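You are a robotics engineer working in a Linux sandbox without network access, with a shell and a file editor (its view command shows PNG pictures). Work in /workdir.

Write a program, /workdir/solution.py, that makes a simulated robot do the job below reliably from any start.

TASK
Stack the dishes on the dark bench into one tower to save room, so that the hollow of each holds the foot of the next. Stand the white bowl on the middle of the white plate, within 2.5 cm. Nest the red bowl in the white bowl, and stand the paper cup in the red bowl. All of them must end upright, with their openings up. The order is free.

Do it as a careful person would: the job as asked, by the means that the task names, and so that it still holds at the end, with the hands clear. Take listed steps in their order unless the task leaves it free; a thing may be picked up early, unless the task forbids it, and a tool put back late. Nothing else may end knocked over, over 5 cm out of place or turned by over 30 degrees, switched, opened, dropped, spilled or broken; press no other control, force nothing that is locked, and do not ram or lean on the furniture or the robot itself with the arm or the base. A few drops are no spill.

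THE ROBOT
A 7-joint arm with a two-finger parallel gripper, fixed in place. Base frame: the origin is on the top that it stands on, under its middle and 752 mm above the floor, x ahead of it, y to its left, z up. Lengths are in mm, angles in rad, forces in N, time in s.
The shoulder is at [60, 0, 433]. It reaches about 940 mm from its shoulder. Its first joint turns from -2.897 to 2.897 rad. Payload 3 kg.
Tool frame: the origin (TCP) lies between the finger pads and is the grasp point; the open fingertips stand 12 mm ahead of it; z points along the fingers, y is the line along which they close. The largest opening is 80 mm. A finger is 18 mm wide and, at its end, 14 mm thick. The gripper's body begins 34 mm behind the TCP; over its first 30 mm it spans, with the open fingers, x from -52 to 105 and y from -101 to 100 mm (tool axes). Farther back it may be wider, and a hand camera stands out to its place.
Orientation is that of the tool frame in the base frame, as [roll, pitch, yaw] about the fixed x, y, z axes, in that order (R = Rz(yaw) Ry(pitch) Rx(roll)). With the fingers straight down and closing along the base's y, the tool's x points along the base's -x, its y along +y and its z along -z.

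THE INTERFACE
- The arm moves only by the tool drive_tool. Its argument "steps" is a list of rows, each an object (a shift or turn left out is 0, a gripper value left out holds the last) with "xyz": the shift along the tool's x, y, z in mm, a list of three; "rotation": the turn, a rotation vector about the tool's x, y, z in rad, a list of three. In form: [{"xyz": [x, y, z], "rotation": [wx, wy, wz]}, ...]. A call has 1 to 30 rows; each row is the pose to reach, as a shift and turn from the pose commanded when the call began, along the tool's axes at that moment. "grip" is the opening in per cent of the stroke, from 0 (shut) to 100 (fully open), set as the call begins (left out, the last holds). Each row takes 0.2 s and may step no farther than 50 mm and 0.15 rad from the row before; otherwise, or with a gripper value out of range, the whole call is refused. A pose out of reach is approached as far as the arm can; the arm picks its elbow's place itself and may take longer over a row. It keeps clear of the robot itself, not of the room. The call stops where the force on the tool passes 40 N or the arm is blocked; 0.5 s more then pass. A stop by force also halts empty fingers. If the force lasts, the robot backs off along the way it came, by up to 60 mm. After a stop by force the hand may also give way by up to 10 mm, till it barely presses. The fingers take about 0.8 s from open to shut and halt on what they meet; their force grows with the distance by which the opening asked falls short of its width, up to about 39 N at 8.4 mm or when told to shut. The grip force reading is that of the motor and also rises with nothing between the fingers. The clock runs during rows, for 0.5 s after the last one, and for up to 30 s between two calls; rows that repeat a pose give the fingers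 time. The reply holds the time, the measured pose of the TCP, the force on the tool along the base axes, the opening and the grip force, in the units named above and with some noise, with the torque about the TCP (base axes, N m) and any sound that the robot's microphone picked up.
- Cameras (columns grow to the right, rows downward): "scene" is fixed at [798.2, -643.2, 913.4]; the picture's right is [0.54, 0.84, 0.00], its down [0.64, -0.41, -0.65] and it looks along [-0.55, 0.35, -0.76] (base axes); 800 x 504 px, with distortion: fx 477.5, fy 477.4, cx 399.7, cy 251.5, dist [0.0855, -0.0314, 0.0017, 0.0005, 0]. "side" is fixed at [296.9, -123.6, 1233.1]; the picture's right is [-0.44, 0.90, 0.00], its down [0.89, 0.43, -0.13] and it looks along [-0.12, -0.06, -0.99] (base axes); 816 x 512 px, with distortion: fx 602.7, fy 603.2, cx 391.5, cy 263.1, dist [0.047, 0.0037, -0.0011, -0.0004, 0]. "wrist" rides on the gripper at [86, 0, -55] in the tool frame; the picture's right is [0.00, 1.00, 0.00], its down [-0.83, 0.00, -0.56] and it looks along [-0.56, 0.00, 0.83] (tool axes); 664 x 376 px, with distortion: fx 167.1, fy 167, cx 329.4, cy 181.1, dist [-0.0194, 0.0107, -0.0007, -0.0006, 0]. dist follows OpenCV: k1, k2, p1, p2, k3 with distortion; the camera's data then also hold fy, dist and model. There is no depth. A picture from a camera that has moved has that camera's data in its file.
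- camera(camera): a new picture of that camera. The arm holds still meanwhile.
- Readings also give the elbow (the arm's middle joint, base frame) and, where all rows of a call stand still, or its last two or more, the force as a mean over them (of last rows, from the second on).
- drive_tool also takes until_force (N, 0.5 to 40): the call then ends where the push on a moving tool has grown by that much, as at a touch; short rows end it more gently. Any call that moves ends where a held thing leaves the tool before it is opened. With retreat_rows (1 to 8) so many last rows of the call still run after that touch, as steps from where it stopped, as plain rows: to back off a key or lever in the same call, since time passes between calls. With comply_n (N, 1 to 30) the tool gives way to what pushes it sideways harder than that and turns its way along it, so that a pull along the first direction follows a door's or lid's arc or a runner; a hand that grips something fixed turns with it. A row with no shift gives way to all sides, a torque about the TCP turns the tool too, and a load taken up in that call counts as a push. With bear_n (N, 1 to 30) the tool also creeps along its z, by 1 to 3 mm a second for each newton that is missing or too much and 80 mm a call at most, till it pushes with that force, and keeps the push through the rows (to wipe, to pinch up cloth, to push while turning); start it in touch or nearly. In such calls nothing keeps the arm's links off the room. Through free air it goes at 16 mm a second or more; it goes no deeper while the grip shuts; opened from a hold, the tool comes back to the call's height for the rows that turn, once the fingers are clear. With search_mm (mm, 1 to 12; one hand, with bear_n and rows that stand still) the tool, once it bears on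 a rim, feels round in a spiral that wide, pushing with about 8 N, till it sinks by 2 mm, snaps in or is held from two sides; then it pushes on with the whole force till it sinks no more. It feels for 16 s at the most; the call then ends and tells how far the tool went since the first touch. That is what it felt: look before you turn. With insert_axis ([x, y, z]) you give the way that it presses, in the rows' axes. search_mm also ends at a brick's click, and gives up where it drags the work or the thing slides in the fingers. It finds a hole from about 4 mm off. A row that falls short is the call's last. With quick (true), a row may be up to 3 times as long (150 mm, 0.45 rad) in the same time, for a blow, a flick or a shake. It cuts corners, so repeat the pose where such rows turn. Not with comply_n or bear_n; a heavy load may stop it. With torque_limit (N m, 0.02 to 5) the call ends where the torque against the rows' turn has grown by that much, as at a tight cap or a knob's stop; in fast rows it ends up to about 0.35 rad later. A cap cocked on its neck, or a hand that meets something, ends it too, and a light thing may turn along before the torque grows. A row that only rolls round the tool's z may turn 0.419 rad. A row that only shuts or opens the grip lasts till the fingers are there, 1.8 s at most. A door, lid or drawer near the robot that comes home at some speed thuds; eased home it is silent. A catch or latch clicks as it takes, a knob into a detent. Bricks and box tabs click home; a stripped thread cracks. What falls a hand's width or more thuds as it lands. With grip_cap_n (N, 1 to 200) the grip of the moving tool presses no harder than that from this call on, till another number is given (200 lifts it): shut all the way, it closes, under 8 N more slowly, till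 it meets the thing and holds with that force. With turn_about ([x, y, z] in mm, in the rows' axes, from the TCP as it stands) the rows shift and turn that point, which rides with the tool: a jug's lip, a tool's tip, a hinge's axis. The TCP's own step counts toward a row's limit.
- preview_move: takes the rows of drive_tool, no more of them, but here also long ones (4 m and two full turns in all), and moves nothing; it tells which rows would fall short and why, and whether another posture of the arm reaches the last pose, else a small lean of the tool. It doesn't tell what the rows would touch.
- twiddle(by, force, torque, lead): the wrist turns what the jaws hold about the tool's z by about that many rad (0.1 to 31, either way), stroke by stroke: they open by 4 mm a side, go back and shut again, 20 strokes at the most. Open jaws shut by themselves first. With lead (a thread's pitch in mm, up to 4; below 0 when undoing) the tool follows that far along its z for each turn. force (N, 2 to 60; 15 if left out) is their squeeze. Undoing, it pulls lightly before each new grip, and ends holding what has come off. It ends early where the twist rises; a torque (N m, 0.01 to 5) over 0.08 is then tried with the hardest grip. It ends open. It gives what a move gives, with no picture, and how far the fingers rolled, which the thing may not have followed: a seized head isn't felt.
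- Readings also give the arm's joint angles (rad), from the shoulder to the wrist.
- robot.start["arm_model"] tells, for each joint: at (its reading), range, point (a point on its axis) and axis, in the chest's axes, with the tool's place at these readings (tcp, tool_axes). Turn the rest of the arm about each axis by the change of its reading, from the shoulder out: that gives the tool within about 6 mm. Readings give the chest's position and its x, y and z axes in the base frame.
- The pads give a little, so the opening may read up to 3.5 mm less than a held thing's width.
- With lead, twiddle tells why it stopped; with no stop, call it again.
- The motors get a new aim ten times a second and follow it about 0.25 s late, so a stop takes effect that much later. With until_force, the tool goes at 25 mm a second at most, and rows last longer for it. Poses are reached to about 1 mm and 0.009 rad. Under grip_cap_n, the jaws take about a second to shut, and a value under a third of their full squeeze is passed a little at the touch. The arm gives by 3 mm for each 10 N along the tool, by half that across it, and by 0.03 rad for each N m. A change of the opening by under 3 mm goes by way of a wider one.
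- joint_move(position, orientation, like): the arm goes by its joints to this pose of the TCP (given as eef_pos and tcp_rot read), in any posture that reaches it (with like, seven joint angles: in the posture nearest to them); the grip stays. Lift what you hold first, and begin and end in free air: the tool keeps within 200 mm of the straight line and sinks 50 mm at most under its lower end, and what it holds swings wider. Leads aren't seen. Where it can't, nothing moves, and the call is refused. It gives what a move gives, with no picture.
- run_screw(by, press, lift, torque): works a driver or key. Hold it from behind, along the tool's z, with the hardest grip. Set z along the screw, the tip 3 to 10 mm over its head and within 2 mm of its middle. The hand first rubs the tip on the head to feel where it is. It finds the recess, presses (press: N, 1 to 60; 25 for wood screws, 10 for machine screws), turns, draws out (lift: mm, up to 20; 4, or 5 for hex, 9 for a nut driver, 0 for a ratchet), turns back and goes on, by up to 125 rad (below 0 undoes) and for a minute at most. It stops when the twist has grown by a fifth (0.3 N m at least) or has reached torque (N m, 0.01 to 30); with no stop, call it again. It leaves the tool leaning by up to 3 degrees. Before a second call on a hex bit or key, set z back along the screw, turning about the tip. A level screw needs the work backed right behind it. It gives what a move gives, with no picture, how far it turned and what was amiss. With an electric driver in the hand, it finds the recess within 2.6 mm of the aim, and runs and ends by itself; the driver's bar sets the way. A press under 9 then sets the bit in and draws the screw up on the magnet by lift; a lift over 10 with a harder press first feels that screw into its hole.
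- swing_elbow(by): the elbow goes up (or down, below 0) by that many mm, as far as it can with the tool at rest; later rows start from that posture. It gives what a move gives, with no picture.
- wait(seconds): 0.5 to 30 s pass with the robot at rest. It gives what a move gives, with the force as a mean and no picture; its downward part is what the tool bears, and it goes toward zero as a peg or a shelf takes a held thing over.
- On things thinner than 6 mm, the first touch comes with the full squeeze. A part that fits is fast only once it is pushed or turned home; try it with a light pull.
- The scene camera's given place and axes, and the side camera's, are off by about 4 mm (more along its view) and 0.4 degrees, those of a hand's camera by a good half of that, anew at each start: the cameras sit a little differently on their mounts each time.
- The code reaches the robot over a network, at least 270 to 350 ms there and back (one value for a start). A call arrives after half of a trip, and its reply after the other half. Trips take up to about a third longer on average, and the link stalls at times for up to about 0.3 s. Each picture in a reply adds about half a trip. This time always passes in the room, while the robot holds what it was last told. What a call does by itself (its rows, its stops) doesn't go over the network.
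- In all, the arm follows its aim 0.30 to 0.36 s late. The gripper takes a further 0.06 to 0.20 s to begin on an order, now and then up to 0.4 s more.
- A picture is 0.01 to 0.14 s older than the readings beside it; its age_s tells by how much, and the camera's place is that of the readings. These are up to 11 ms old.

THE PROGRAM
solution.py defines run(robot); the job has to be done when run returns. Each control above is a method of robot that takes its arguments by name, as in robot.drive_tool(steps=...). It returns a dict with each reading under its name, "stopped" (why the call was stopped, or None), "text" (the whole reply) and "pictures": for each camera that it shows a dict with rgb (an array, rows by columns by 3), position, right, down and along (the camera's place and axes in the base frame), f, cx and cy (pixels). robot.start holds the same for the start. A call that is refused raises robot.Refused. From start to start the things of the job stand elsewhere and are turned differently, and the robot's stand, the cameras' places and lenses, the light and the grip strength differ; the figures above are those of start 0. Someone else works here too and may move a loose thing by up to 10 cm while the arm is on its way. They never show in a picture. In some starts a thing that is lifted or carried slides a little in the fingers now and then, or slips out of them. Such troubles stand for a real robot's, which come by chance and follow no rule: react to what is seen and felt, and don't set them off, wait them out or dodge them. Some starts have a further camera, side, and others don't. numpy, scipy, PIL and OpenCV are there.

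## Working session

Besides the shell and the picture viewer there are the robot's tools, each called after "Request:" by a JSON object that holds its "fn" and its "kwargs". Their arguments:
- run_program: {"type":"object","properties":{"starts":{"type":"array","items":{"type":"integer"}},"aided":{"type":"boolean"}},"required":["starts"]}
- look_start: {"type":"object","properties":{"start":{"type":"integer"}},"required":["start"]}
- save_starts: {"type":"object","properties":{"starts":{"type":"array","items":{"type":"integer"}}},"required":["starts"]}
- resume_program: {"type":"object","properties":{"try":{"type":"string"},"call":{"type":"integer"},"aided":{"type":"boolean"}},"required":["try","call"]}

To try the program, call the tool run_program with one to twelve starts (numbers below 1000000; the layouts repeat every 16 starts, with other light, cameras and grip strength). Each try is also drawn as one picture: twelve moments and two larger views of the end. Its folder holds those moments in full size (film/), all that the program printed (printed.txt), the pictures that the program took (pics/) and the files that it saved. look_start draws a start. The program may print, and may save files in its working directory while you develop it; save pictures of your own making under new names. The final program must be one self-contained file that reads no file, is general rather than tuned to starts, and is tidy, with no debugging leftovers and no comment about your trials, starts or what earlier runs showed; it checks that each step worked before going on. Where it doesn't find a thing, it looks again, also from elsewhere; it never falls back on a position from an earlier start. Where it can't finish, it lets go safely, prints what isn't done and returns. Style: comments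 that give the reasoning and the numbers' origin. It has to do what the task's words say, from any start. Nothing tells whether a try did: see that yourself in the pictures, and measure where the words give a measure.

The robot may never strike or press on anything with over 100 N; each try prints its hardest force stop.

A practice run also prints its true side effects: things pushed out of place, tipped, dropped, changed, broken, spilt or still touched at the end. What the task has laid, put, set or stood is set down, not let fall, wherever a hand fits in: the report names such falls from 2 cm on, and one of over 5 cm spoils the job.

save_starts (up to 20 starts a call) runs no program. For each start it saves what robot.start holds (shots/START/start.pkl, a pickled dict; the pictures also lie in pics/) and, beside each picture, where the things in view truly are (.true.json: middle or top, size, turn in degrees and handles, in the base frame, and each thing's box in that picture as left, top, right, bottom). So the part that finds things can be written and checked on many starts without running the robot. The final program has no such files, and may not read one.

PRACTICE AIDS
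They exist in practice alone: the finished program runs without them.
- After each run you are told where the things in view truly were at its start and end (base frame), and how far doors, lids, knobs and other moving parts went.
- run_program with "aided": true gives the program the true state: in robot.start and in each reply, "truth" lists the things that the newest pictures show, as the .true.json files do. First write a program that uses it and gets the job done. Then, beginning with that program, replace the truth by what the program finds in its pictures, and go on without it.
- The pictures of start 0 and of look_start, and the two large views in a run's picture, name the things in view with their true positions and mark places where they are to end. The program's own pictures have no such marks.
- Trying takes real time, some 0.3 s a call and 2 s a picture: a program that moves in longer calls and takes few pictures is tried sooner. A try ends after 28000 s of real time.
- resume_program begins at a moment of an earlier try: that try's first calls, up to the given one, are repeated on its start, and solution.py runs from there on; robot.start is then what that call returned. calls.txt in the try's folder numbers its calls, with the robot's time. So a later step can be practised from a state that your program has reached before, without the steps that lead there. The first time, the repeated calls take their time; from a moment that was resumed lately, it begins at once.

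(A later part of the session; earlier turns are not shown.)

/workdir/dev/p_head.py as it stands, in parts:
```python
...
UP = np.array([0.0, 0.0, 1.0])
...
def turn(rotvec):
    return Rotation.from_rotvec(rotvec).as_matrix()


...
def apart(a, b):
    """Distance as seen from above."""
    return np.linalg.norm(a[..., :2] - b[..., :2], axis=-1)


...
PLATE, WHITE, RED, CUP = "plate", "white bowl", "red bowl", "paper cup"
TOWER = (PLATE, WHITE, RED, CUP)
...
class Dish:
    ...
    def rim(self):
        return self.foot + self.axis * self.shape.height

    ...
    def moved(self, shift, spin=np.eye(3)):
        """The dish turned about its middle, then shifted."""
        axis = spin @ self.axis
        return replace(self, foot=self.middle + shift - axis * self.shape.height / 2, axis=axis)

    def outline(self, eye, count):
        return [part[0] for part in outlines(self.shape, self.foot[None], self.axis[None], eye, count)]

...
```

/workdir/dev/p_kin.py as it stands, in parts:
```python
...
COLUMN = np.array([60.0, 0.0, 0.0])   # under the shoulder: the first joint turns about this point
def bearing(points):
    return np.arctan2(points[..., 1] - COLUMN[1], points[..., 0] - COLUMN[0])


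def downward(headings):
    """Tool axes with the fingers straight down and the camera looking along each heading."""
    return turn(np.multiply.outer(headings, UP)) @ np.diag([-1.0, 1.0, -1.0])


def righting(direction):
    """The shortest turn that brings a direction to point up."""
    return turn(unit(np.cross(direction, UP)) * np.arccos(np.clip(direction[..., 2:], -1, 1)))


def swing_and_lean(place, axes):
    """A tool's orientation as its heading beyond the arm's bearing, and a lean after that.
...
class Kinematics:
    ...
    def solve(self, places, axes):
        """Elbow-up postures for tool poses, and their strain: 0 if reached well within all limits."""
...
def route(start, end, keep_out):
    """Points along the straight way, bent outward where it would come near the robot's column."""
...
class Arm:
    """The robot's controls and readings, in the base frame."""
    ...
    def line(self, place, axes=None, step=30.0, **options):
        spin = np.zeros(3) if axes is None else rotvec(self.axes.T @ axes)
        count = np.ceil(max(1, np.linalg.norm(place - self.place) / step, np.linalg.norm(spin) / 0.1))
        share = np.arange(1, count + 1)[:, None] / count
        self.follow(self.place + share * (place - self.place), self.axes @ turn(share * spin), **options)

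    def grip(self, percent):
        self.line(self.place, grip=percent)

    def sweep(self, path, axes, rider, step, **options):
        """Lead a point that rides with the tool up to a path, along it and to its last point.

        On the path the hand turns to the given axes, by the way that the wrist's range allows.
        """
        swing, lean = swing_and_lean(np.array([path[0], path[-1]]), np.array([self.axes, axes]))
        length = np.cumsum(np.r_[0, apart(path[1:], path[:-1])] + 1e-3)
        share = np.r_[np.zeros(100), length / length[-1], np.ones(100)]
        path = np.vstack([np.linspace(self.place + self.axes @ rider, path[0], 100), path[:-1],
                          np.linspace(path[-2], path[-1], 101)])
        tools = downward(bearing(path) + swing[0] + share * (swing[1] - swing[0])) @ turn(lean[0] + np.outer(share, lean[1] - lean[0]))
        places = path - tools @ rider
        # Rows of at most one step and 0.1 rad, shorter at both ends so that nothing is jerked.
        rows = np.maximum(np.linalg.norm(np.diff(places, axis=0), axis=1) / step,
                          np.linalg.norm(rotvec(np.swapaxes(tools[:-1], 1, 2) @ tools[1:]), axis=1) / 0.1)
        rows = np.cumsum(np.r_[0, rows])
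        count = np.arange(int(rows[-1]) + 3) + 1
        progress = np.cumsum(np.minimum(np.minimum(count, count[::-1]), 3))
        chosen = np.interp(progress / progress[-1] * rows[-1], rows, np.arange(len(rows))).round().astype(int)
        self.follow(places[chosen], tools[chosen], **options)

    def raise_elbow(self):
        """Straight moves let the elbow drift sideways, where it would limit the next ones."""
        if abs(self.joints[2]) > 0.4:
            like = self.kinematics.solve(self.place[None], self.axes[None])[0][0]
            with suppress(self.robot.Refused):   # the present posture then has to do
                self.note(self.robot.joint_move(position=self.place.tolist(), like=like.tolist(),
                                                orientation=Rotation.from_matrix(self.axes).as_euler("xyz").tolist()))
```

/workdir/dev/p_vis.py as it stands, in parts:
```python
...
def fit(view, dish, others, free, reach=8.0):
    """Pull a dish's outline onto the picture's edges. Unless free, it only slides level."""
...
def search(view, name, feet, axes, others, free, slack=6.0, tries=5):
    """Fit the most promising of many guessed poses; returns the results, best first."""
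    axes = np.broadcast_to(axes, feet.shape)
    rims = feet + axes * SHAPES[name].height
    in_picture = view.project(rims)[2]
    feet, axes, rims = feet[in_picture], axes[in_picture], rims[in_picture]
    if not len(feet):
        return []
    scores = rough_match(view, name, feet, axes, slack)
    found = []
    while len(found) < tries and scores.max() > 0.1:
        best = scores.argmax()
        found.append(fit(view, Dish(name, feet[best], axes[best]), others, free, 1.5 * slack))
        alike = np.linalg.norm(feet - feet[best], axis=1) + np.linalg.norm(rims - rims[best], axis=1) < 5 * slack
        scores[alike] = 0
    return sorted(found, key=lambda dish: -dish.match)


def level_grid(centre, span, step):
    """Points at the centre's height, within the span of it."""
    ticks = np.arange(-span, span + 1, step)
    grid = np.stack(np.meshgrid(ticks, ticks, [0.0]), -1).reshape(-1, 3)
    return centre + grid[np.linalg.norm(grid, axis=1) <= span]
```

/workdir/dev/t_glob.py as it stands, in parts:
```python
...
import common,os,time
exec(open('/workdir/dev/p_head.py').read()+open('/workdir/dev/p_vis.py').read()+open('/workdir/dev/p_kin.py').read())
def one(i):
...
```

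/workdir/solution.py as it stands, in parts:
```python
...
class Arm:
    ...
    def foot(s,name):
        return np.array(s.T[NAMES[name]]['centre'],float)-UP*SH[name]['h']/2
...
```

```bash
cd /workdir/dev; python - <<'EOF'
s=open('p_kin.py').read()
a=s.index('    def sweep'); b=s.index('        places = path - tools @ rider')
new='''    def sweep(self, path, end, axes, rider, step, **options):
        """Lead a point that rides with the tool up to a path, along it, and down to an end.

        On the path the hand turns to the given axes, by the way that the wrist's range allows.
        """
        swing, lean = swing_and_lean(np.array([path[0], end]), np.array([self.axes, axes]))
        share = np.r_[np.zeros(100), np.linspace(0, 1, len(path)), np.ones(100)]
        path = np.vstack([np.linspace(self.place + self.axes @ rider, path[0], 100), path, np.linspace(path[-1], end, 100)])
        tools = downward(bearing(path) + swing[0] + share * (swing[1] - swing[0]))
        tools = tools @ turn(lean[0] + np.outer(share, lean[1] - lean[0]))
'''
open('p_kin.py','w').write(s[:a]+new+s[b:])
EOF
cat > p_job.py <<'EOF'


# ---------------------------------------------------------------------------- planning

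@dataclass(frozen=True)
class Pinch:
    radius: float   # of the TCP from the dish's axis: the middle of the wall
    depth: float    # of the TCP under the rim
    lean: float     # of the fingers toward the axis, so that the pads lie flat on the wall


# Deep enough for the whole pad to bear. The red bowl's pinch is shallower because the white
# rim is only 25 mm under its own once it is nested, and the fingertips reach 12 mm past the TCP.
PINCHES = {WHITE: Pinch(70, 18, 0.3), RED: Pinch(71, 14, 0.3), CUP: Pinch(40.5, 20, 0.13)}
# How high a dish's foot stands over the foot of the one under it in the tower.
SEATS = {WHITE: 5.0, RED: 25.0, CUP: 8.0}
SWINGS = np.arange(-1.8, 3.41, 0.2)   # the last joint's range, less a margin
# Corners of the gripper's body, its camera and its fingertips, in the tool frame.
HAND = np.array([(x, y, z) for x in (-32, 32) for y in (-101, -50, 0, 50, 101) for z in (-34, -95)]
                + [(x, y, z) for x in (-52, 70, 105) for y in (-25, 25) for z in (-34, -80)]
                + [(0, y, 12) for y in (-40, 40)], float)


@dataclass(frozen=True)
class Obstacle:
    """An upright box with rounded corners."""
    centre: np.ndarray
    radius: float
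    top: float
    half_size: tuple = (0, 0)

    @classmethod
    def round(cls, dish):
        shape, sine = dish.shape, np.sin(dish.tilt)
        return cls(dish.middle, shape.radius + sine * shape.height / 3, max(dish.rim[2], dish.foot[2]) + sine * shape.radius)

    def gap(self, points):
        """The level distance to points."""
        outside = np.maximum(abs(points[..., :2] - self.centre[:2]) - self.half_size, 0)
        return np.maximum(np.linalg.norm(outside, axis=-1) - self.radius, 0)

    def distance(self, points):
        return np.hypot(self.gap(points), np.maximum(points[..., 2] - self.top, 0))


# The parts of the robot's own stand that rise over the bench, as the fixed cameras show them.
STAND = Obstacle(np.array([-22.5, 40]), 0, 100, (172.5, 170))
PILLAR = Obstacle(COLUMN, 85, np.inf)


def pinch_poses(dish, side, swings):
    """Tool poses that pinch a dish's rim; the side tells which finger is the inner one."""
    pinch = PINCHES[dish.name]
    square = righting(dish.axis).T @ downward(bearing(dish.foot) + swings)
    places = dish.rim - pinch.depth * dish.axis - side * pinch.radius * square[..., 1]
    return places, square @ turn([-side * pinch.lean, 0, 0])


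def awkwardness(kinematics, places, axes, rise, obstacles):
    """0 for tool poses that, also when raised, the arm reaches freely with 40 mm round the hand."""
    cost = 0
    for lifted in (places, places + rise * UP):
        hand = lifted[:, None] + HAND @ np.swapaxes(axes, 1, 2)
        room = np.min([obstacle.distance(hand).min(1) for obstacle in (STAND, PILLAR, *obstacles)], axis=0)
        cost = cost + kinematics.solve(lifted, axes)[1] + 10 * np.maximum(1 - room / 40, 0) ** 2
    return cost


# ---------------------------------------------------------------------------- the job

SURE = 0.75        # a match that nothing else in the room comes up to
LIKELY = 0.5       # enough for a dish close to the wrist camera, near where it is expected
OPEN, AJAR = 60, 30   # per cent; ajar, the outer finger clears the rim of the bowl underneath
CRUISE = 210.0     # at this height the empty hand passes 50 mm over the whole tower
HEADROOM = 35.0    # under a carried dish, which may sag by 20 mm in the fingers
LOOKOUTS = (-0.9, 0.9, 0.0, -1.7, 1.7)   # bearings from which the arm hides different things
ROUNDS = 24        # three moves would do; the rest is for setbacks


class Setback(Exception):
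    """A step that didn't work out. The hand is made safe and the job is taken up again."""


class Job:
    def __init__(self, robot):
        self.arm = Arm(robot)
        self.dishes = {}          # where each dish was last seen
        self.lost = set(TOWER)    # those that have to be searched for
        self.tower = [PLATE]      # those that were seen to stand right, from the bottom up
        self.held = None          # the dish in the fingers, in the tool frame
        self.vacated = []         # places on the bench from which a dish was lifted
        self.tried = []           # (name, side, swing) of the pinches so far

    # -- keeping track

    def others(self, *names):
        return [dish for name, dish in self.dishes.items() if name not in names and name not in self.lost]

    def record(self, dish):
        if dish.name == PLATE and PLATE in self.dishes:   # the tower goes with its plate
            for name in self.tower[1:]:
                self.dishes[name] = self.dishes[name].moved(dish.foot - self.dishes[PLATE].foot)
        self.dishes[dish.name] = dish
        self.lost.discard(dish.name)

    def seat(self, name):
        """The dish as it should stand on the one before it."""
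        return Dish(name, self.dishes[TOWER[TOWER.index(name) - 1]].foot + SEATS[name] * UP)

    def seated(self, name):
        """15 mm leaves 10 mm of the task's 25 mm for the error of measuring."""
        dish, seat = self.dishes[name], self.seat(name)
        return apart(dish.foot, seat.foot) < 15 and abs(dish.foot[2] - seat.foot[2]) < 15 and dish.tilt < 0.14

    def survey(self):
        """Search the whole bench for the lost dishes, from new places while one is missing."""
        bench = level_grid(COLUMN, 1020, 8)
        bench = bench[STAND.gap(bench) > 0]
        bench = bench[abs(bearing(bench)) < 2.2]
        best = {}
        for lookout in (None, *LOOKOUTS):
            if not self.lost:
                return
            if lookout is not None:
                self.travel(COLUMN + [380 * np.cos(lookout), 380 * np.sin(lookout), 450], downward(lookout))
            views = [self.arm.view(camera) for camera in self.arm.cameras]
            for name in sorted(self.lost, key=TOWER.index):
                found = [dish for view in views for dish in search(view, name, bench, UP, self.others(), False)]
                best[name] = best_of([best.get(name), *found])
                if best[name] and best[name].match >= SURE:
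                    self.record(best[name])
        for name in sorted(self.lost):   # the wrist camera checks it before anything is touched
            if not best[name] or best[name].match < 0.6:
                raise Setback(f"the {name} is nowhere to be seen")
            self.record(best[name])

    def find(self, name, view):
        """Measure a dish in the wrist camera. It may have been moved by 10 cm, so look round."""
        last, others, free = self.dishes[name], self.others(name), name != PLATE
        dish = fit(view, last, others, free)
        if dish.match < SURE:
            dish = best_of([dish, *search(view, name, level_grid(last.foot, 130, 5), last.axis, others, free, 4.0)])
        if dish.match < LIKELY:
            self.lost.add(name)
            raise Setback(f"the {name} isn't where it was")
        self.record(dish)
        return dish

    def check_tower(self, view):
        """Measure the plate and the top dish, and strike that off if it doesn't stand right."""
        self.find(PLATE, view)
        if len(self.tower) > 1:
            top = self.tower.pop()
            self.find(top, view)
            if not self.seated(top):
                raise Setback(f"the {top} doesn't stand right")
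            self.tower.append(top)

    # -- the dish in the fingers

    def hold(self, dish):
        self.held = replace(dish, foot=(dish.foot - self.arm.place) @ self.arm.axes, axis=dish.axis @ self.arm.axes)
        self.dishes[dish.name] = dish

    def in_hand(self):
        """The held dish in the base frame, provided that the fingers still have it."""
        dish = replace(self.held, foot=self.arm.place + self.arm.axes @ self.held.foot, axis=self.arm.axes @ self.held.axis)
        self.dishes[dish.name] = dish
        if self.arm.opening < 0.8:   # the thinnest wall, the cup's, keeps them over 2 mm apart
            self.held = None
            self.lost.add(dish.name)
            raise Setback(f"the {dish.name} slipped out of the fingers")
        return dish

    def measure_held(self, view):
        """A dish may slide along the fingers and pivot between the pads."""
        dish, tool, place = self.in_hand(), self.arm.axes, self.arm.place
        found = fit(view, dish, [], True)
        if found.match < SURE:
            slide, roll, pitch = (a.ravel() for a in np.meshgrid(
                np.arange(-6, 25, 3), np.linspace(-0.24, 0.24, 9), np.linspace(-0.48, 0.48, 17)))
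            spins = turn(np.outer(roll, tool[:, 0]) + np.outer(pitch, tool[:, 1]))
            feet = place + spins @ (dish.foot - place) + np.outer(slide, tool[:, 2])
            found = best_of([found, *search(view, dish.name, feet, spins @ dish.axis, [], True, 3.0)])
        if found.match < LIKELY:
            raise Setback(f"the {dish.name} can't be made out in the fingers")
        self.hold(found)

    # -- moves

    def expect_free(self):
        if self.arm.stopped:
            raise Setback(f"a move ended early ({self.arm.stopped})")

    def travel(self, place, axes):
        """Move the empty hand, over all dishes and 350 mm wide of the robot's column."""
        path = route(self.arm.place, place, 350)
        path[:, 2] = np.maximum(path[:, 2], CRUISE)
        self.arm.sweep(path, place, axes, np.zeros(3), 42, grip=OPEN)
        self.expect_free()
        self.arm.raise_elbow()

    def obstacles(self, *names):
        return [Obstacle.round(dish) for dish in self.others(*names)]

    def placing_cost(self, places, axes, goal):
        # The tower's own dishes are left out: the pinch's depth already allows for them.
        beside = [obstacle for obstacle in self.obstacles(goal.name) if apart(obstacle.centre, goal.foot) > 30]
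        return awkwardness(self.arm.kinematics, places, axes, 80, beside)

    def choose_pinch(self, dish, goal):
        """The side and swing that leave most room at both ends, with little turning."""
        beside = [obstacle for obstacle in self.obstacles(dish.name) if apart(obstacle.centre, dish.foot) > 30]
        choices = []
        for side in (1, -1):
            cost = awkwardness(self.arm.kinematics, *pinch_poses(dish, side, SWINGS), 60, beside)
            onward = self.placing_cost(*pinch_poses(goal, side, SWINGS), goal)
            cost += (onward + 0.3 * abs(SWINGS[:, None] - SWINGS)).min(1)
            cost += 0.1 * abs(SWINGS - swing_and_lean(self.arm.place, self.arm.axes)[0])
            for swing in (swing for *which, swing in self.tried if which == [dish.name, side]):
                cost += 0.5 * np.exp(-((SWINGS - swing) / 0.6) ** 2)   # a new try gets a new view
            choices.append((cost.min(), side, SWINGS[cost.argmin()]))
        return min(choices)[1:]

    def approach(self, name, goal):
        """Bring the open fingers over a dish's rim; returns the tool pose of the pinch."""
        for _ in range(4):
            dish = self.dishes[name]
            side, swing = self.choose_pinch(dish, goal)
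            place, axes = pinch_poses(dish, side, swing)
            self.travel(place - 110 * axes[:, 2], axes)
            # From 110 mm the camera sees wherever the dish may have been moved to. The last
            # look is from 50 mm, with the fingertips still 18 mm over the rim.
            if apart(self.find(name, self.arm.view("wrist")).rim, dish.rim) > 30:
                continue
            dish = self.dishes[name]
            place, axes = pinch_poses(dish.steadied(), side, swing)
            self.arm.line(place - 50 * axes[:, 2], axes)
            self.expect_free()
            if apart(self.find(name, self.arm.view("wrist")).rim, dish.rim) < 10:
                self.tried.append((name, side, swing))
                return pinch_poses(self.dishes[name].steadied(), side, swing)
        raise Setback(f"the {name} doesn't keep still")

    def pick(self, name, goal):
        place, axes = self.approach(name, goal)
        self.arm.line(place, axes, step=10, until_force=5)
        if np.linalg.norm(self.arm.place - place) > 8:
            raise Setback(f"a finger met something at the {name}")
        self.arm.grip(0)
        if not 0.8 < self.arm.opening < 16:   # a bowl's curved wall keeps the pads 12 mm apart
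            raise Setback(f"the fingers missed the wall of the {name}")
        dish = self.dishes[name].steadied()
        if dish.foot[2] < 10:
            self.vacated.append(dish.foot * [1, 1, 0])
        self.hold(dish)

    def carry(self, goal):
        """Bring the held dish upright over its goal, and no higher than need be: it might slip."""
        dish, arm = self.in_hand(), self.arm
        level = righting(dish.steadied().axis) @ arm.axes
        swing = swing_and_lean(dish.foot, arm.axes)[0]
        axes = turn(np.outer(SWINGS - swing_and_lean(goal.foot, level)[0], UP)) @ level
        cost = self.placing_cost(goal.foot - axes @ self.held.foot, axes, goal) + 0.3 * abs(SWINGS - swing)
        path = route(dish.foot, goal.foot, 260)
        path[:, 2] = 15 + HEADROOM
        # The hand stands out 130 mm beyond the rim, from 25 mm under the rim upward.
        for reach, height in ((dish.shape.radius, 0), (dish.shape.radius + 130, dish.shape.height - 25)):
            for obstacle in (STAND, *self.obstacles(dish.name)):
                ramp = np.maximum(obstacle.gap(path) - reach - 30, 0)
                path[:, 2] = np.maximum(path[:, 2], obstacle.top + HEADROOM - height - ramp)
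        arm.sweep(path, path[-1], axes[cost.argmin()], self.held.foot, 35)
        self.in_hand()
        self.expect_free()

    def lower(self, goal):
        """Line the held dish up with its goal and let it down till it touches; is it there?"""
        dish, arm = self.in_hand(), self.arm
        axes = righting(dish.steadied().axis) @ arm.axes
        place = goal.foot - axes @ self.held.foot
        arm.line(place + (dish.foot[2] - goal.foot[2]) * UP, axes)
        # A bowl weighs 3 N, so that is the change when it is borne; 2 N is over the noise.
        arm.line(place - 15 * UP, axes, step=5, until_force=2 if dish.name == CUP else 3)
        return self.in_hand().foot[2] < goal.foot[2] + 12

    def release(self):
        self.held = None
        self.arm.grip(AJAR)
        self.withdraw()

    def withdraw(self):
        """Draw the fingers off a rim the way that they point, then rise."""
        self.arm.line(self.arm.place - 45 * self.arm.axes[:, 2], step=15)
        self.arm.line(self.arm.place + 50 * UP, grip=OPEN)

    def stack(self, name):
        self.pick(name, self.seat(name))
        for _ in range(4):
            self.carry(self.seat(name))
            view = self.arm.view("wrist")
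            self.measure_held(view)
            self.check_tower(view)
            if apart(self.in_hand().foot, self.seat(name).foot) < 35 and self.lower(self.seat(name)):
                self.release()
                self.tower.append(name)
                self.check_tower(self.arm.view("wrist"))
                return
        raise Setback(f"the {name} doesn't go down into its place")

    def let_go(self):
        """Leave nothing in the fingers: a held dish is stood on a free place of the bench."""
        if self.held:
            name = self.held.name
            spot = max(self.vacated, key=lambda spot: min(o.gap(spot) for o in (STAND, *self.obstacles(name))))
            with suppress(Setback, self.arm.robot.Refused):
                self.carry(Dish(name, spot))
                self.lower(Dish(name, spot))
        if self.held:   # wherever the hand got to, the dish is let go only where it is borne
            self.arm.line(self.arm.place - (self.dishes[self.held.name].foot[2] + 15) * UP, step=5, until_force=2)
        if self.arm.opening < 16:
            self.release()
        elif self.arm.place[2] < CRUISE - 50:
            self.withdraw()

    def build(self):
        """Returns whether the tower was seen complete with the hand clear of it."""
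        for _ in range(ROUNDS):
            try:
                self.survey()
                if len(self.tower) < len(TOWER):
                    self.stack(TOWER[len(self.tower)])
                    continue
                self.arm.line(self.arm.place + 50 * UP)
                self.check_tower(self.arm.view("wrist"))
                return True
            except (Setback, self.arm.robot.Refused) as setback:
                print(f"Setback: {setback}.")
                self.let_go()
        return False


def run(robot):
    job = Job(robot)
    if job.build():
        print("Done: plate, white bowl, red bowl and paper cup stand in one tower.")
    else:
        print("Not done: not stacked or not confirmed:", ", ".join(TOWER[min(len(job.tower), 3):]))
EOF
python - <<'EOF'
s=open('p_head.py').read()
s=s.replace("    def outline(self",'''    def steadied(self):
        """The dish taken as upright, if its tilt is within the error of measuring (3 degrees)."""
        return self if self.tilt > 0.055 else replace(self, foot=self.rim - self.shape.height * UP, axis=UP)

    def outline(self''')
open('p_head.py','w').write(s)
s=open('p_vis.py').read()
s=s.replace("returns the results, best first.","returns the results.").replace("    return sorted(found, key=lambda dish: -dish.match)\n",'''    return found


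def best_of(dishes):
    return max(filter(None, dishes), key=lambda dish: dish.match, default=None)
''')
open('p_vis.py','w').write(s)
EOF
cat > p_dev.py <<'EOF'


# ======================= dev logging (not part of the final program)
import pickle as _pk, builtins as _b
_L=open('log.txt','w'); _PICS=[]; _T={}
_TN={'white bowl':'basting bowl','red bowl':'dip bowl','paper cup':'paper cup','plate':'serving plate'}
def _log(*a): _b.print(*a,file=_L,flush=True)
def print(*a): _log('PRINT',*a); _b.print(*a)
def _d(d):
    if d is None: return 'None'
    t=_T.get(_TN[d.name]); e='' if t is None else ' err %s tt %s'%((d.middle-t['centre']).round(1).tolist(),t['tilt'])
    return '%s foot %s tilt %.1f m %.2f%s'%(d.name,d.foot.round(1).tolist(),np.degrees(d.tilt),d.match,e)
import sys as _s
_note=Arm.note
def note(self,r):
    _note(self,r); self.n=getattr(self,'n',-1)+1
    f=_s._getframe(1); st=[]
    while f and len(st)<6 and f.f_code.co_name not in('build','run'): st.append(f.f_code.co_name); f=f.f_back
    _log(self.n,'.'.join(x for x in st[::-1] if x not in('follow','line','sweep','stack')),r['clock'],r['eef_pos'],'F',r.get('mean force',r['wrist_force']),'T',r['wrist_torque'],'w',r['width'],r['grasp_force'],np.round(self.joints,2).tolist(),(r['stopped'] or '')[:70],[x for x in r['text'].split('\n') if 'sound' in x or 'hear' in x or 'short' in x] or '')
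Arm.note=note
class _R:
    def __init__(s,r):
        s.r=r; s.Refused=r.Refused; s.start=dict(r.start); s.drive_tool=r.drive_tool; s.joint_move=r.joint_move; s.wait=r.wait
        for o in r.start.get('truth') or []: _T[o['name']]=o
    def camera(s,camera):
        r=s.r.camera(camera=camera); a=s.job.arm; a.n+=1
        for o in r.get('truth') or []: _T[o['name']]=o
        _PICS.append(dict(n=a.n,tag='%d %s'%(a.n,_s._getframe(2).f_code.co_name),cam=camera,pic=r['pictures'][camera],truth=dict(_T),p=a.place,R=a.axes,q=a.joints,width=a.opening,dishes={k:(d.foot,d.axis) for k,d in s.job.dishes.items()},tower=list(s.job.tower),lost=set(s.job.lost),held=s.job.held and (s.job.held.name,s.job.held.foot,s.job.held.axis)))
        _log(a.n,'PIC',camera); return r
_rec=Job.record
def record(self,d): _log('   SEE',_d(d)); _rec(self,d)
Job.record=record
_hold=Job.hold
def hold(self,d): _log('   HOLD',_d(d), '' if self.held is None else 'shift %s'%((d.foot-self.arm.place)@self.arm.axes-self.held.foot).round(1)); _hold(self,d)
Job.hold=hold
_low=Job.lower
def lower(self,g): r=_low(self,g); _log('   TOUCH dz %.1f'%(self.dishes[g.name].foot[2]-g.foot[2]),r); return r
Job.lower=lower
_best=best_of
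def best_of(ds):
    ds=list(ds); r=_best(ds); _log('   best',_d(r),[round(float(d.match),2) for d in ds if d]); return r
_run=run; _init=Job.__init__
def init(self,r): r.job=self; _init(self,r)
Job.__init__=init
def run(robot):
    try: _run(_R(robot))
    finally: _pk.dump(_PICS,open('log.pkl','wb'))
EOF
cat > mk.sh <<'EOF'
cd /workdir/dev
cat p_head.py p_vis.py p_kin.py p_job.py > final.py
if [ "$1" = final ]; then cp final.py ../solution.py; else cat final.py p_dev.py $1 > ../solution.py; fi
python -m py_compile ../solution.py && wc -l ../solution.py
EOF
sh mk.sh
```

```text
950 ../solution.py
```

Request:
{"fn": "run_program", "kwargs": {"starts": [32,33,34,42], "aided": true}}

```text
start 32: the program ran to its end; ended at 109 s after 49 calls; force stops 0; side effects: none; picture: runs/008_start32/film.png
truly, at the start (base frame, mm): basting bowl middle [277.0, 105.0, 34.0], turned 10.0 degrees; serving plate middle [101.0, -313.0, 13.0], turned -40.0 degrees; dip bowl middle [296.0, -630.0, 34.0], turned -141.0 degrees; paper cup middle [97.0, -630.0, 56.0], turned -72.0 degrees
truly, at the end (base frame, mm): basting bowl middle [101.0, -314.0, 39.0], turned -91.0 degrees; serving plate middle [101.0, -313.0, 13.0], turned -40.0 degrees; dip bowl middle [103.0, -318.0, 64.0], turned -151.0 degrees; paper cup middle [98.0, -319.0, 94.0], turned -65.0 degrees
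truly, parts that move: yellow lighter trigger slides from 0 (shut) to 9 (open) mm: -0 at the start, -0 to -0 on the way, -0 at the end
Done: plate, white bowl, red bowl and paper cup stand in one tower.

start 33: the program ran to its end; ended at 107 s after 49 calls; force stops 0; side effects: none; picture: runs/008_start33/film.png
truly, at the start (base frame, mm): basting bowl middle [180.0, 360.0, 34.0], turned -53.0 degrees; serving plate middle [440.0, 34.0, 13.0], turned 139.0 degrees; dip bowl middle [569.0, -202.0, 34.0], turned -64.0 degrees; paper cup middle [334.0, -145.0, 56.0], turned -140.0 degrees
truly, at the end (base frame, mm): basting bowl middle [442.0, 34.0, 39.0], turned -125.0 degrees; serving plate middle [440.0, 34.0, 13.0], turned 139.0 degrees; dip bowl middle [443.0, 31.0, 64.0], turned -38.0 degrees; paper cup middle [442.0, 32.0, 94.0], turned -112.0 degrees
truly, parts that move: yellow lighter trigger slides from 0 (shut) to 9 (open) mm: -0 at the start, -0 to -0 on the way, -0 at the end
Done: plate, white bowl, red bowl and paper cup stand in one tower.

start 34: the program ran to its end; ended at 95 s after 47 calls; force stops 0; side effects: none; picture: runs/008_start34/film.png
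truly, at the start (base frame, mm): basting bowl middle [306.0, 157.0, 34.0], turned 9.0 degrees; serving plate middle [399.0, 448.0, 13.0], turned 122.0 degrees; dip bowl middle [649.0, 662.0, 34.0], turned -60.0 degrees; paper cup middle [705.0, 378.0, 56.0], turned 162.0 degrees
truly, at the end (base frame, mm): basting bowl middle [400.0, 448.0, 39.0], turned 32.0 degrees; serving plate middle [399.0, 448.0, 13.0], turned 122.0 degrees; dip bowl middle [402.0, 448.0, 64.0], turned -46.0 degrees; paper cup middle [400.0, 448.0, 94.0], turned -178.0 degrees
truly, parts that move: yellow lighter trigger slides from 0 (shut) to 9 (open) mm: -0 at the start, -0 to -0 on the way, -0 at the end
Done: plate, white bowl, red bowl and paper cup stand in one tower.

start 42: the program ran to its end; ended at 105 s after 48 calls; force stops 0; side effects: none; picture: runs/008_start42/film.png
truly, at the start (base frame, mm): basting bowl middle [283.0, 317.0, 34.0], turned -141.0 degrees; serving plate middle [266.0, -31.0, 13.0], turned -101.0 degrees; dip bowl middle [391.0, -302.0, 34.0], turned 73.0 degrees; paper cup middle [121.0, -272.0, 56.0], turned 26.0 degrees
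truly, at the end (base frame, mm): basting bowl middle [266.0, -33.0, 39.0], turned 152.0 degrees; serving plate middle [266.0, -31.0, 13.0], turned -101.0 degrees; dip bowl middle [263.0, -32.0, 64.0], turned 108.0 degrees; paper cup middle [262.0, -30.0, 94.0], turned 94.0 degrees
truly, parts that move: yellow lighter trigger slides from 0 (shut) to 9 (open) mm: -0 at the start, -0 to -0 on the way, -0 at the end
Done: plate, white bowl, red bowl and paper cup stand in one tower.
```

```bash
cd /workdir; cut -c1-220 runs/008_start32/log.txt; grep -h "HOLD.*shift\|TOUCH\|PRINT" runs/008_start{33,34,42}/log.txt | cut -c1-200
```

```text
0 init.__init__.__init__ 0.0 [20.3, -479.5, 370.4] F [-0.1, -0.7, 0.9] T [-0.01, 0.02, 0.03] w 79.8 0.1 [-1.65, -0.12, 0.0, 2.38, 0.0, 0.88, -1.65]  
1 PIC scene
2 PIC wrist
3 PIC side
   best plate foot [99.6, -321.3, 0.0] tilt 0.0 m 0.99 err [-1.4, -8.3, 0.0] tt 0 [0.98, 0.98, 0.98, 0.98, 0.54, 0.97, 0.97, 0.39, 0.97, 0.42, 0.99, 0.55, 0.99, 0.99, 0.0]
   SEE plate foot [99.6, -321.3, 0.0] tilt 0.0 m 0.99 err [-1.4, -8.3, 0.0] tt 0
   best white bowl foot [273.7, 96.6, 0.0] tilt 0.0 m 0.98 err [-3.3, -8.4, 0.0] tt 0 [0.89, 0.29, 0.88, 0.88, 0.88, 0.93, 0.26, 0.93, 0.94, 0.26, 0.98, 0.28, 0.28, 0.37, 0.31]
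   SEE white bowl foot [273.7, 96.6, 0.0] tilt 0.0 m 0.98 err [-3.3, -8.4, 0.0] tt 0
   best red bowl foot [299.2, -629.7, 0.0] tilt 0.0 m 0.98 err [3.2, 0.3, 0.0] tt 0 [0.98, 0.27, 0.27, 0.26, 0.98, 0.88, 0.28, 0.88, 0.28, 0.28, 0.29, 0.94, 0.18, 0.94, 0.29]
   SEE red bowl foot [299.2, -629.7, 0.0] tilt 0.0 m 0.98 err [3.2, 0.3, 0.0] tt 0
   best paper cup foot [94.2, -640.6, 0.0] tilt 0.0 m 0.91 err [-2.8, -10.6, 0.0] tt 0 [0.89, 0.24, 0.52, 0.48, 0.3, 0.88, 0.85, 0.43, 0.85, 0.14, 0.91, 0.36, 0.32, 0.3, 0.9]
   SEE paper cup foot [94.2, -640.6, 0.0] tilt 0.0 m 0.91 err [-2.8, -10.6, 0.0] tt 0
4 pick.approach.travel 22.5 [364.5, 143.1, 155.6] F [0.8, 0.4, 0.2] T [0.03, 0.03, 0.03] w 48.0 0.0 [-0.48, 0.28, 0.83, 2.69, -0.42, 0.6, -1.29]  
5 pick.approach.travel.raise_elbow 25.2 [364.8, 142.8, 155.4] F [-0.3, -0.5, 0.4] T [-0.01, 0.05, 0.03] w 48.0 0.1 [0.44, 0.18, 0.0, 2.71, -0.01, 0.56, -1.58]  
6 PIC wrist
   SEE white bowl foot [283.6, 103.6, 3.3] tilt 0.5 m 0.92 err [6.8, -1.4, 3.3] tt 0
7 pick.approach 27.1 [359.1, 142.6, 99.9] F [0.3, -0.2, 0.6] T [0.0, 0.01, 0.0] w 48.0 0.1 [0.43, 0.37, 0.01, 2.68, -0.02, 0.39, -1.57]  
8 PIC wrist
   SEE white bowl foot [283.0, 103.8, 3.2] tilt 0.2 m 0.92 err [6.2, -1.2, 3.2] tt 0
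9 pick 30.6 [345.6, 133.3, 55.1] F [0.0, 0.8, -0.1] T [-0.02, -0.02, 0.0] w 48.0 0.0 [0.43, 0.52, 0.0, 2.67, -0.04, 0.25, -1.57]  
10 pick.grip 32.2 [345.2, 133.3, 55.1] F [-0.56, -0.11, 0.33] T [-0.1, -0.05, -0.02] w 9.5 42.6 [0.44, 0.52, -0.0, 2.67, -0.04, 0.25, -1.56]  
   HOLD white bowl foot [283.3, 103.8, 3.2] tilt 0.0 m 0.92 err [6.3, -1.2, 3.2] tt 0 
11 carry 38.5 [111.2, -388.2, 145.0] F [0.0, 0.2, -3.4] T [-0.21, -0.03, -0.01] w 9.6 43.2 [-0.65, 0.41, -0.7, 2.52, 0.46, 0.65, -1.92]  
12 PIC wrist
   HOLD white bowl foot [99.1, -322.2, 92.3] tilt 1.8 m 0.76 err [-1.0, -4.5, 3.3] tt 2 shift [ 3.1 -1.1 -0.1]
   SEE plate foot [100.5, -318.1, 0.0] tilt 0.0 m 0.99 err [-0.5, -5.1, 0.0] tt 0
13 lower.lower 40.2 [111.9, -384.7, 145.2] F [-0.3, -0.1, -2.5] T [-0.2, -0.05, -0.02] w 9.6 42.9 [-0.65, 0.41, -0.7, 2.52, 0.46, 0.66, -1.92]  
14 lower.lower 44.9 [112.6, -384.5, 60.5] F [-0.1, -0.5, -3.5] T [-0.21, -0.04, 0.02] w 9.5 43.6 [-0.83, 0.65, -0.46, 2.42, 0.68, 0.52, -2.06] stopped in row 19: the force on the tool changed by as much as was ask 
   TOUCH dz 3.2 True
15 release.grip 46.3 [112.3, -384.4, 60.9] F [-0.21, 0.21, -0.86] T [0.03, 0.03, -0.01] w 24.5 0.0 [-0.83, 0.65, -0.46, 2.43, 0.68, 0.52, -2.06]  
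16 release.withdraw 48.1 [115.3, -395.8, 103.5] F [-0.3, -0.2, -0.8] T [0.01, 0.0, -0.03] w 24.5 0.1 [-0.76, 0.55, -0.56, 2.45, 0.56, 0.61, -1.98]  
17 release.withdraw 49.5 [115.4, -398.0, 154.2] F [0.3, 0.4, -0.8] T [0.03, 0.01, 0.01] w 47.4 0.1 [-0.67, 0.39, -0.69, 2.49, 0.41, 0.69, -1.88]  
18 PIC wrist
   SEE plate foot [100.4, -318.1, 0.0] tilt 0.0 m 0.99 err [-0.6, -5.1, 0.0] tt 0
   SEE white bowl foot [100.1, -318.6, 8.7] tilt 0.5 m 0.78 err [-1.0, -5.8, 3.7] tt 0
19 pick.approach.travel 54.4 [394.9, -667.4, 158.1] F [-0.1, 0.3, 0.0] T [0.02, -0.02, -0.02] w 47.4 0.0 [-0.89, 1.25, -0.38, 0.79, 0.18, 1.37, -2.31]  
20 PIC wrist
   SEE red bowl foot [299.7, -635.0, 3.4] tilt 0.6 m 0.91 err [3.4, -4.8, 3.4] tt 0
21 pick.approach 56.3 [377.1, -667.1, 106.8] F [-0.2, 0.7, 0.1] T [0.02, 0.02, 0.0] w 47.4 0.1 [-0.9, 1.31, -0.37, 0.82, 0.18, 1.29, -2.31]  
22 PIC wrist
   SEE red bowl foot [299.7, -634.4, 3.4] tilt 0.4 m 0.90 err [3.6, -4.2, 3.4] tt 0
23 pick 59.9 [366.4, -660.5, 57.4] F [0.3, -0.1, 0.3] T [-0.04, 0.01, 0.01] w 47.4 0.2 [-0.91, 1.36, -0.36, 0.85, 0.18, 1.2, -2.31]  
24 pick.grip 61.5 [366.9, -660.7, 57.4] F [0.44, -0.02, -0.01] T [-0.06, -0.18, -0.01] w 10.3 43.2 [-0.91, 1.36, -0.35, 0.86, 0.18, 1.19, -2.31]  
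   HOLD red bowl foot [299.6, -633.9, 3.4] tilt 0.0 m 0.90 err [3.6, -3.9, 3.4] tt 0 
25 carry 65.7 [159.4, -358.5, 166.1] F [1.2, -0.2, -3.5] T [-0.13, -0.19, 0.05] w 10.4 43.0 [-0.46, 0.26, -0.73, 2.65, 0.03, 0.54, -2.18]  
26 PIC wrist
   best red bowl foot [98.1, -317.5, 110.4] tilt 1.9 m 0.71 err [-1.0, -1.6, 1.4] tt 1 [0.71, 0.37, 0.13, 0.7, 0.15, 0.61]
   HOLD red bowl foot [98.1, -317.5, 110.4] tilt 1.9 m 0.71 err [-1.0, -1.6, 1.4] tt 1 shift [1.4 1.2 1.7]
   SEE plate foot [104.2, -318.1, 0.0] tilt 0.0 m 0.99 err [3.2, -5.1, 0.0] tt 0
   SEE white bowl foot [102.4, -316.3, 2.5] tilt 1.3 m 0.75 err [1.9, -3.9, -2.5] tt 0
27 lower.lower 67.8 [164.2, -358.1, 166.5] F [0.3, -0.4, -2.5] T [-0.16, -0.19, 0.01] w 10.4 43.0 [-0.46, 0.26, -0.73, 2.64, 0.03, 0.56, -2.17]  
28 lower.lower 72.3 [162.8, -358.7, 88.2] F [-1.5, 0.4, -1.9] T [-0.13, -0.17, -0.02] w 10.3 43.3 [-0.65, 0.52, -0.47, 2.57, 0.25, 0.36, -2.3] stopped in row 18: the force on the tool changed by as much as was ask 
   TOUCH dz 5.4 True
29 release.grip 73.9 [163.1, -359.2, 88.4] F [0.01, 0.27, -0.42] T [0.04, -0.03, 0.01] w 24.3 0.0 [-0.66, 0.52, -0.47, 2.58, 0.25, 0.36, -2.3]  
30 release.withdraw 75.7 [172.7, -365.1, 131.0] F [0.3, -0.3, -0.4] T [0.01, 0.02, 0.0] w 24.3 0.0 [-0.56, 0.39, -0.58, 2.59, 0.15, 0.48, -2.23]  
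31 release.withdraw 77.0 [172.9, -364.5, 180.8] F [-0.2, 0.6, 0.3] T [0.0, 0.0, -0.05] w 48.4 0.2 [-0.46, 0.22, -0.72, 2.62, -0.03, 0.6, -2.12]  
32 PIC wrist
   SEE plate foot [104.2, -318.2, 0.0] tilt 0.0 m 0.99 err [3.2, -5.2, 0.0] tt 0
   SEE red bowl foot [105.2, -322.6, 33.3] tilt 1.5 m 0.86 err [1.9, -3.8, 3.3] tt 0
33 pick.approach.travel 81.4 [99.2, -699.0, 201.9] F [0.7, 0.8, -0.2] T [0.03, -0.05, 0.02] w 48.4 0.0 [-1.06, 0.94, -0.63, 1.39, 0.55, 1.13, -1.87]  
34 pick.approach.travel.raise_elbow 83.6 [99.1, -699.2, 202.1] F [0.0, 0.1, 0.4] T [0.01, -0.01, 0.0] w 48.4 0.1 [-1.5, 0.82, -0.01, 1.41, 0.01, 1.05, -1.6]  
35 PIC wrist
   SEE paper cup foot [94.6, -635.4, 6.0] tilt 0.5 m 0.97 err [-2.0, -5.0, 6.0] tt 0
36 pick.approach 85.5 [99.4, -682.3, 147.8] F [-0.6, 0.3, 0.0] T [-0.02, 0.0, 0.0] w 48.4 0.0 [-1.5, 0.86, -0.01, 1.5, 0.01, 0.91, -1.6]  
37 PIC wrist
   SEE paper cup foot [94.9, -634.9, 5.1] tilt 0.5 m 0.97 err [-1.8, -4.6, 5.1] tt 0
38 pick 89.1 [98.1, -673.1, 96.6] F [0.2, 0.5, -1.3] T [-0.02, 0.02, 0.05] w 48.4 0.0 [-1.5, 0.93, -0.02, 1.51, 0.01, 0.82, -1.6]  
39 pick.grip 90.7 [98.1, -673.2, 97.0] F [0.16, -0.1, 0.52] T [0.06, 0.06, 0.04] w 3.1 42.9 [-1.5, 0.94, -0.02, 1.5, 0.01, 0.83, -1.61]  
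   HOLD paper cup foot [95.5, -634.3, 5.1] tilt 0.0 m 0.97 err [-1.5, -4.3, 5.1] tt 0 
40 carry 94.6 [113.1, -362.5, 227.4] F [-0.1, 0.6, 0.2] T [-0.05, 0.01, 0.0] w 3.1 42.9 [-1.4, -0.06, -0.03, 2.74, -0.01, 0.59, -1.58]  
41 PIC wrist
   HOLD paper cup foot [109.3, -327.5, 134.6] tilt 1.4 m 0.79 err [0.2, -3.7, 3.6] tt 1 shift [-0.7 -3.9  0.4]
   SEE plate foot [99.6, -318.2, 0.0] tilt 0.0 m 0.99 err [-1.4, -5.2, 0.0] tt 0
   SEE red bowl foot [99.6, -323.8, 35.8] tilt 2.2 m 0.77 err [-2.3, -5.2, 5.8] tt 0
42 lower.lower 96.4 [103.4, -358.0, 228.3] F [-0.6, 0.6, 0.0] T [-0.03, 0.0, -0.02] w 3.1 43.6 [-1.41, -0.08, -0.04, 2.76, -0.02, 0.59, -1.6]  
43 lower.lower 101.5 [103.3, -359.3, 134.4] F [0.6, 0.0, 1.1] T [0.01, -0.03, -0.04] w 3.1 43.3 [-1.46, 0.26, 0.0, 2.72, -0.02, 0.29, -1.59] stopped in row 22: the force on the tool changed by as much as was ask 
   TOUCH dz -2.1 True
44 release.grip 102.9 [103.4, -359.2, 134.5] F [0.12, 0.15, 0.13] T [-0.03, -0.02, 0.02] w 24.4 0.1 [-1.45, 0.26, -0.0, 2.73, -0.04, 0.29, -1.58]  
45 release.withdraw 104.7 [103.9, -364.1, 179.1] F [0.1, -0.5, 0.3] T [-0.01, 0.0, -0.02] w 24.4 0.1 [-1.44, 0.1, -0.0, 2.74, -0.03, 0.43, -1.59]  
46 release.withdraw 106.1 [102.7, -364.7, 228.1] F [0.0, -0.5, -0.4] T [0.0, 0.01, 0.03] w 48.2 0.2 [-1.44, -0.06, -0.02, 2.74, -0.02, 0.58, -1.59]  
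47 PIC wrist
   SEE plate foot [99.6, -318.3, 0.0] tilt 0.0 m 0.98 err [-1.4, -5.3, 0.0] tt 0
   SEE paper cup foot [96.9, -323.1, 43.3] tilt 0.3 m 0.86 err [-0.9, -4.3, 5.3] tt 0
48  108.1 [102.2, -365.3, 279.9] F [-0.8, 0.6, 0.6] T [-0.03, -0.01, -0.01] w 48.2 0.1 [-1.43, -0.21, -0.03, 2.72, -0.03, 0.76, -1.59]  
49 PIC wrist
   SEE plate foot [99.7, -318.6, 0.0] tilt 0.0 m 0.98 err [-1.3, -5.6, 0.0] tt 0
   SEE paper cup foot [97.9, -320.6, 43.2] tilt 2.3 m 0.81 err [-0.8, -3.6, 5.2] tt 0
PRINT Done: plate, white bowl, red bowl and paper cup stand in one tower.
   HOLD white bowl foot [429.9, 39.3, 103.7] tilt 1.7 m 0.74 err [-2.9, 1.6, 3.6] tt 1 shift [ 3.8 -0.7  1.2]
   TOUCH dz 3.9 True
   HOLD red bowl foot [435.4, 35.7, 114.5] tilt 1.1 m 0.78 err [-2.7, 2.1, 3.5] tt 0 shift [ 3.4  0.3 -1.6]
   TOUCH dz 8.4 True
   HOLD paper cup foot [439.4, 32.8, 136.4] tilt 0.4 m 0.79 err [-0.9, 0.5, 2.4] tt 0 shift [2.9 0.2 0.6]
   TOUCH dz -2.6 True
PRINT Done: plate, white bowl, red bowl and paper cup stand in one tower.
   HOLD white bowl foot [402.0, 450.4, 69.4] tilt 1.9 m 0.81 err [1.4, 0.5, 2.4] tt 1 shift [-3.5  1.2 -0.9]
   TOUCH dz 2.9 True
   HOLD red bowl foot [398.8, 446.0, 112.3] tilt 1.0 m 0.83 err [0.4, -2.9, 1.3] tt 1 shift [ 0.7 -2.2 -0.7]
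   TOUCH dz 8.0 True
   HOLD paper cup foot [404.0, 443.5, 136.3] tilt 1.2 m 0.79 err [2.0, -1.9, 0.3] tt 1 shift [-1.9 -2.6  0.5]
   TOUCH dz -3.1 True
PRINT Done: plate, white bowl, red bowl and paper cup stand in one tower.
   HOLD white bowl foot [268.5, -26.8, 117.7] tilt 1.2 m 0.73 err [-0.9, 2.7, -2.3] tt 1 shift [3.  2.  0.2]
   TOUCH dz -2.2 True
   HOLD red bowl foot [266.3, -28.2, 124.1] tilt 2.1 m 0.79 err [0.1, 2.0, -1.9] tt 1 shift [ 2.6  1.3 -1.3]
   TOUCH dz 8.5 True
   HOLD paper cup foot [264.8, -27.4, 130.0] tilt 0.4 m 0.80 err [-1.3, 0.3, -3.0] tt 0 shift [1.8 1.7 0.7]
   TOUCH dz -1.8 True
PRINT Done: plate, white bowl, red bowl and paper cup stand in one tower.
```

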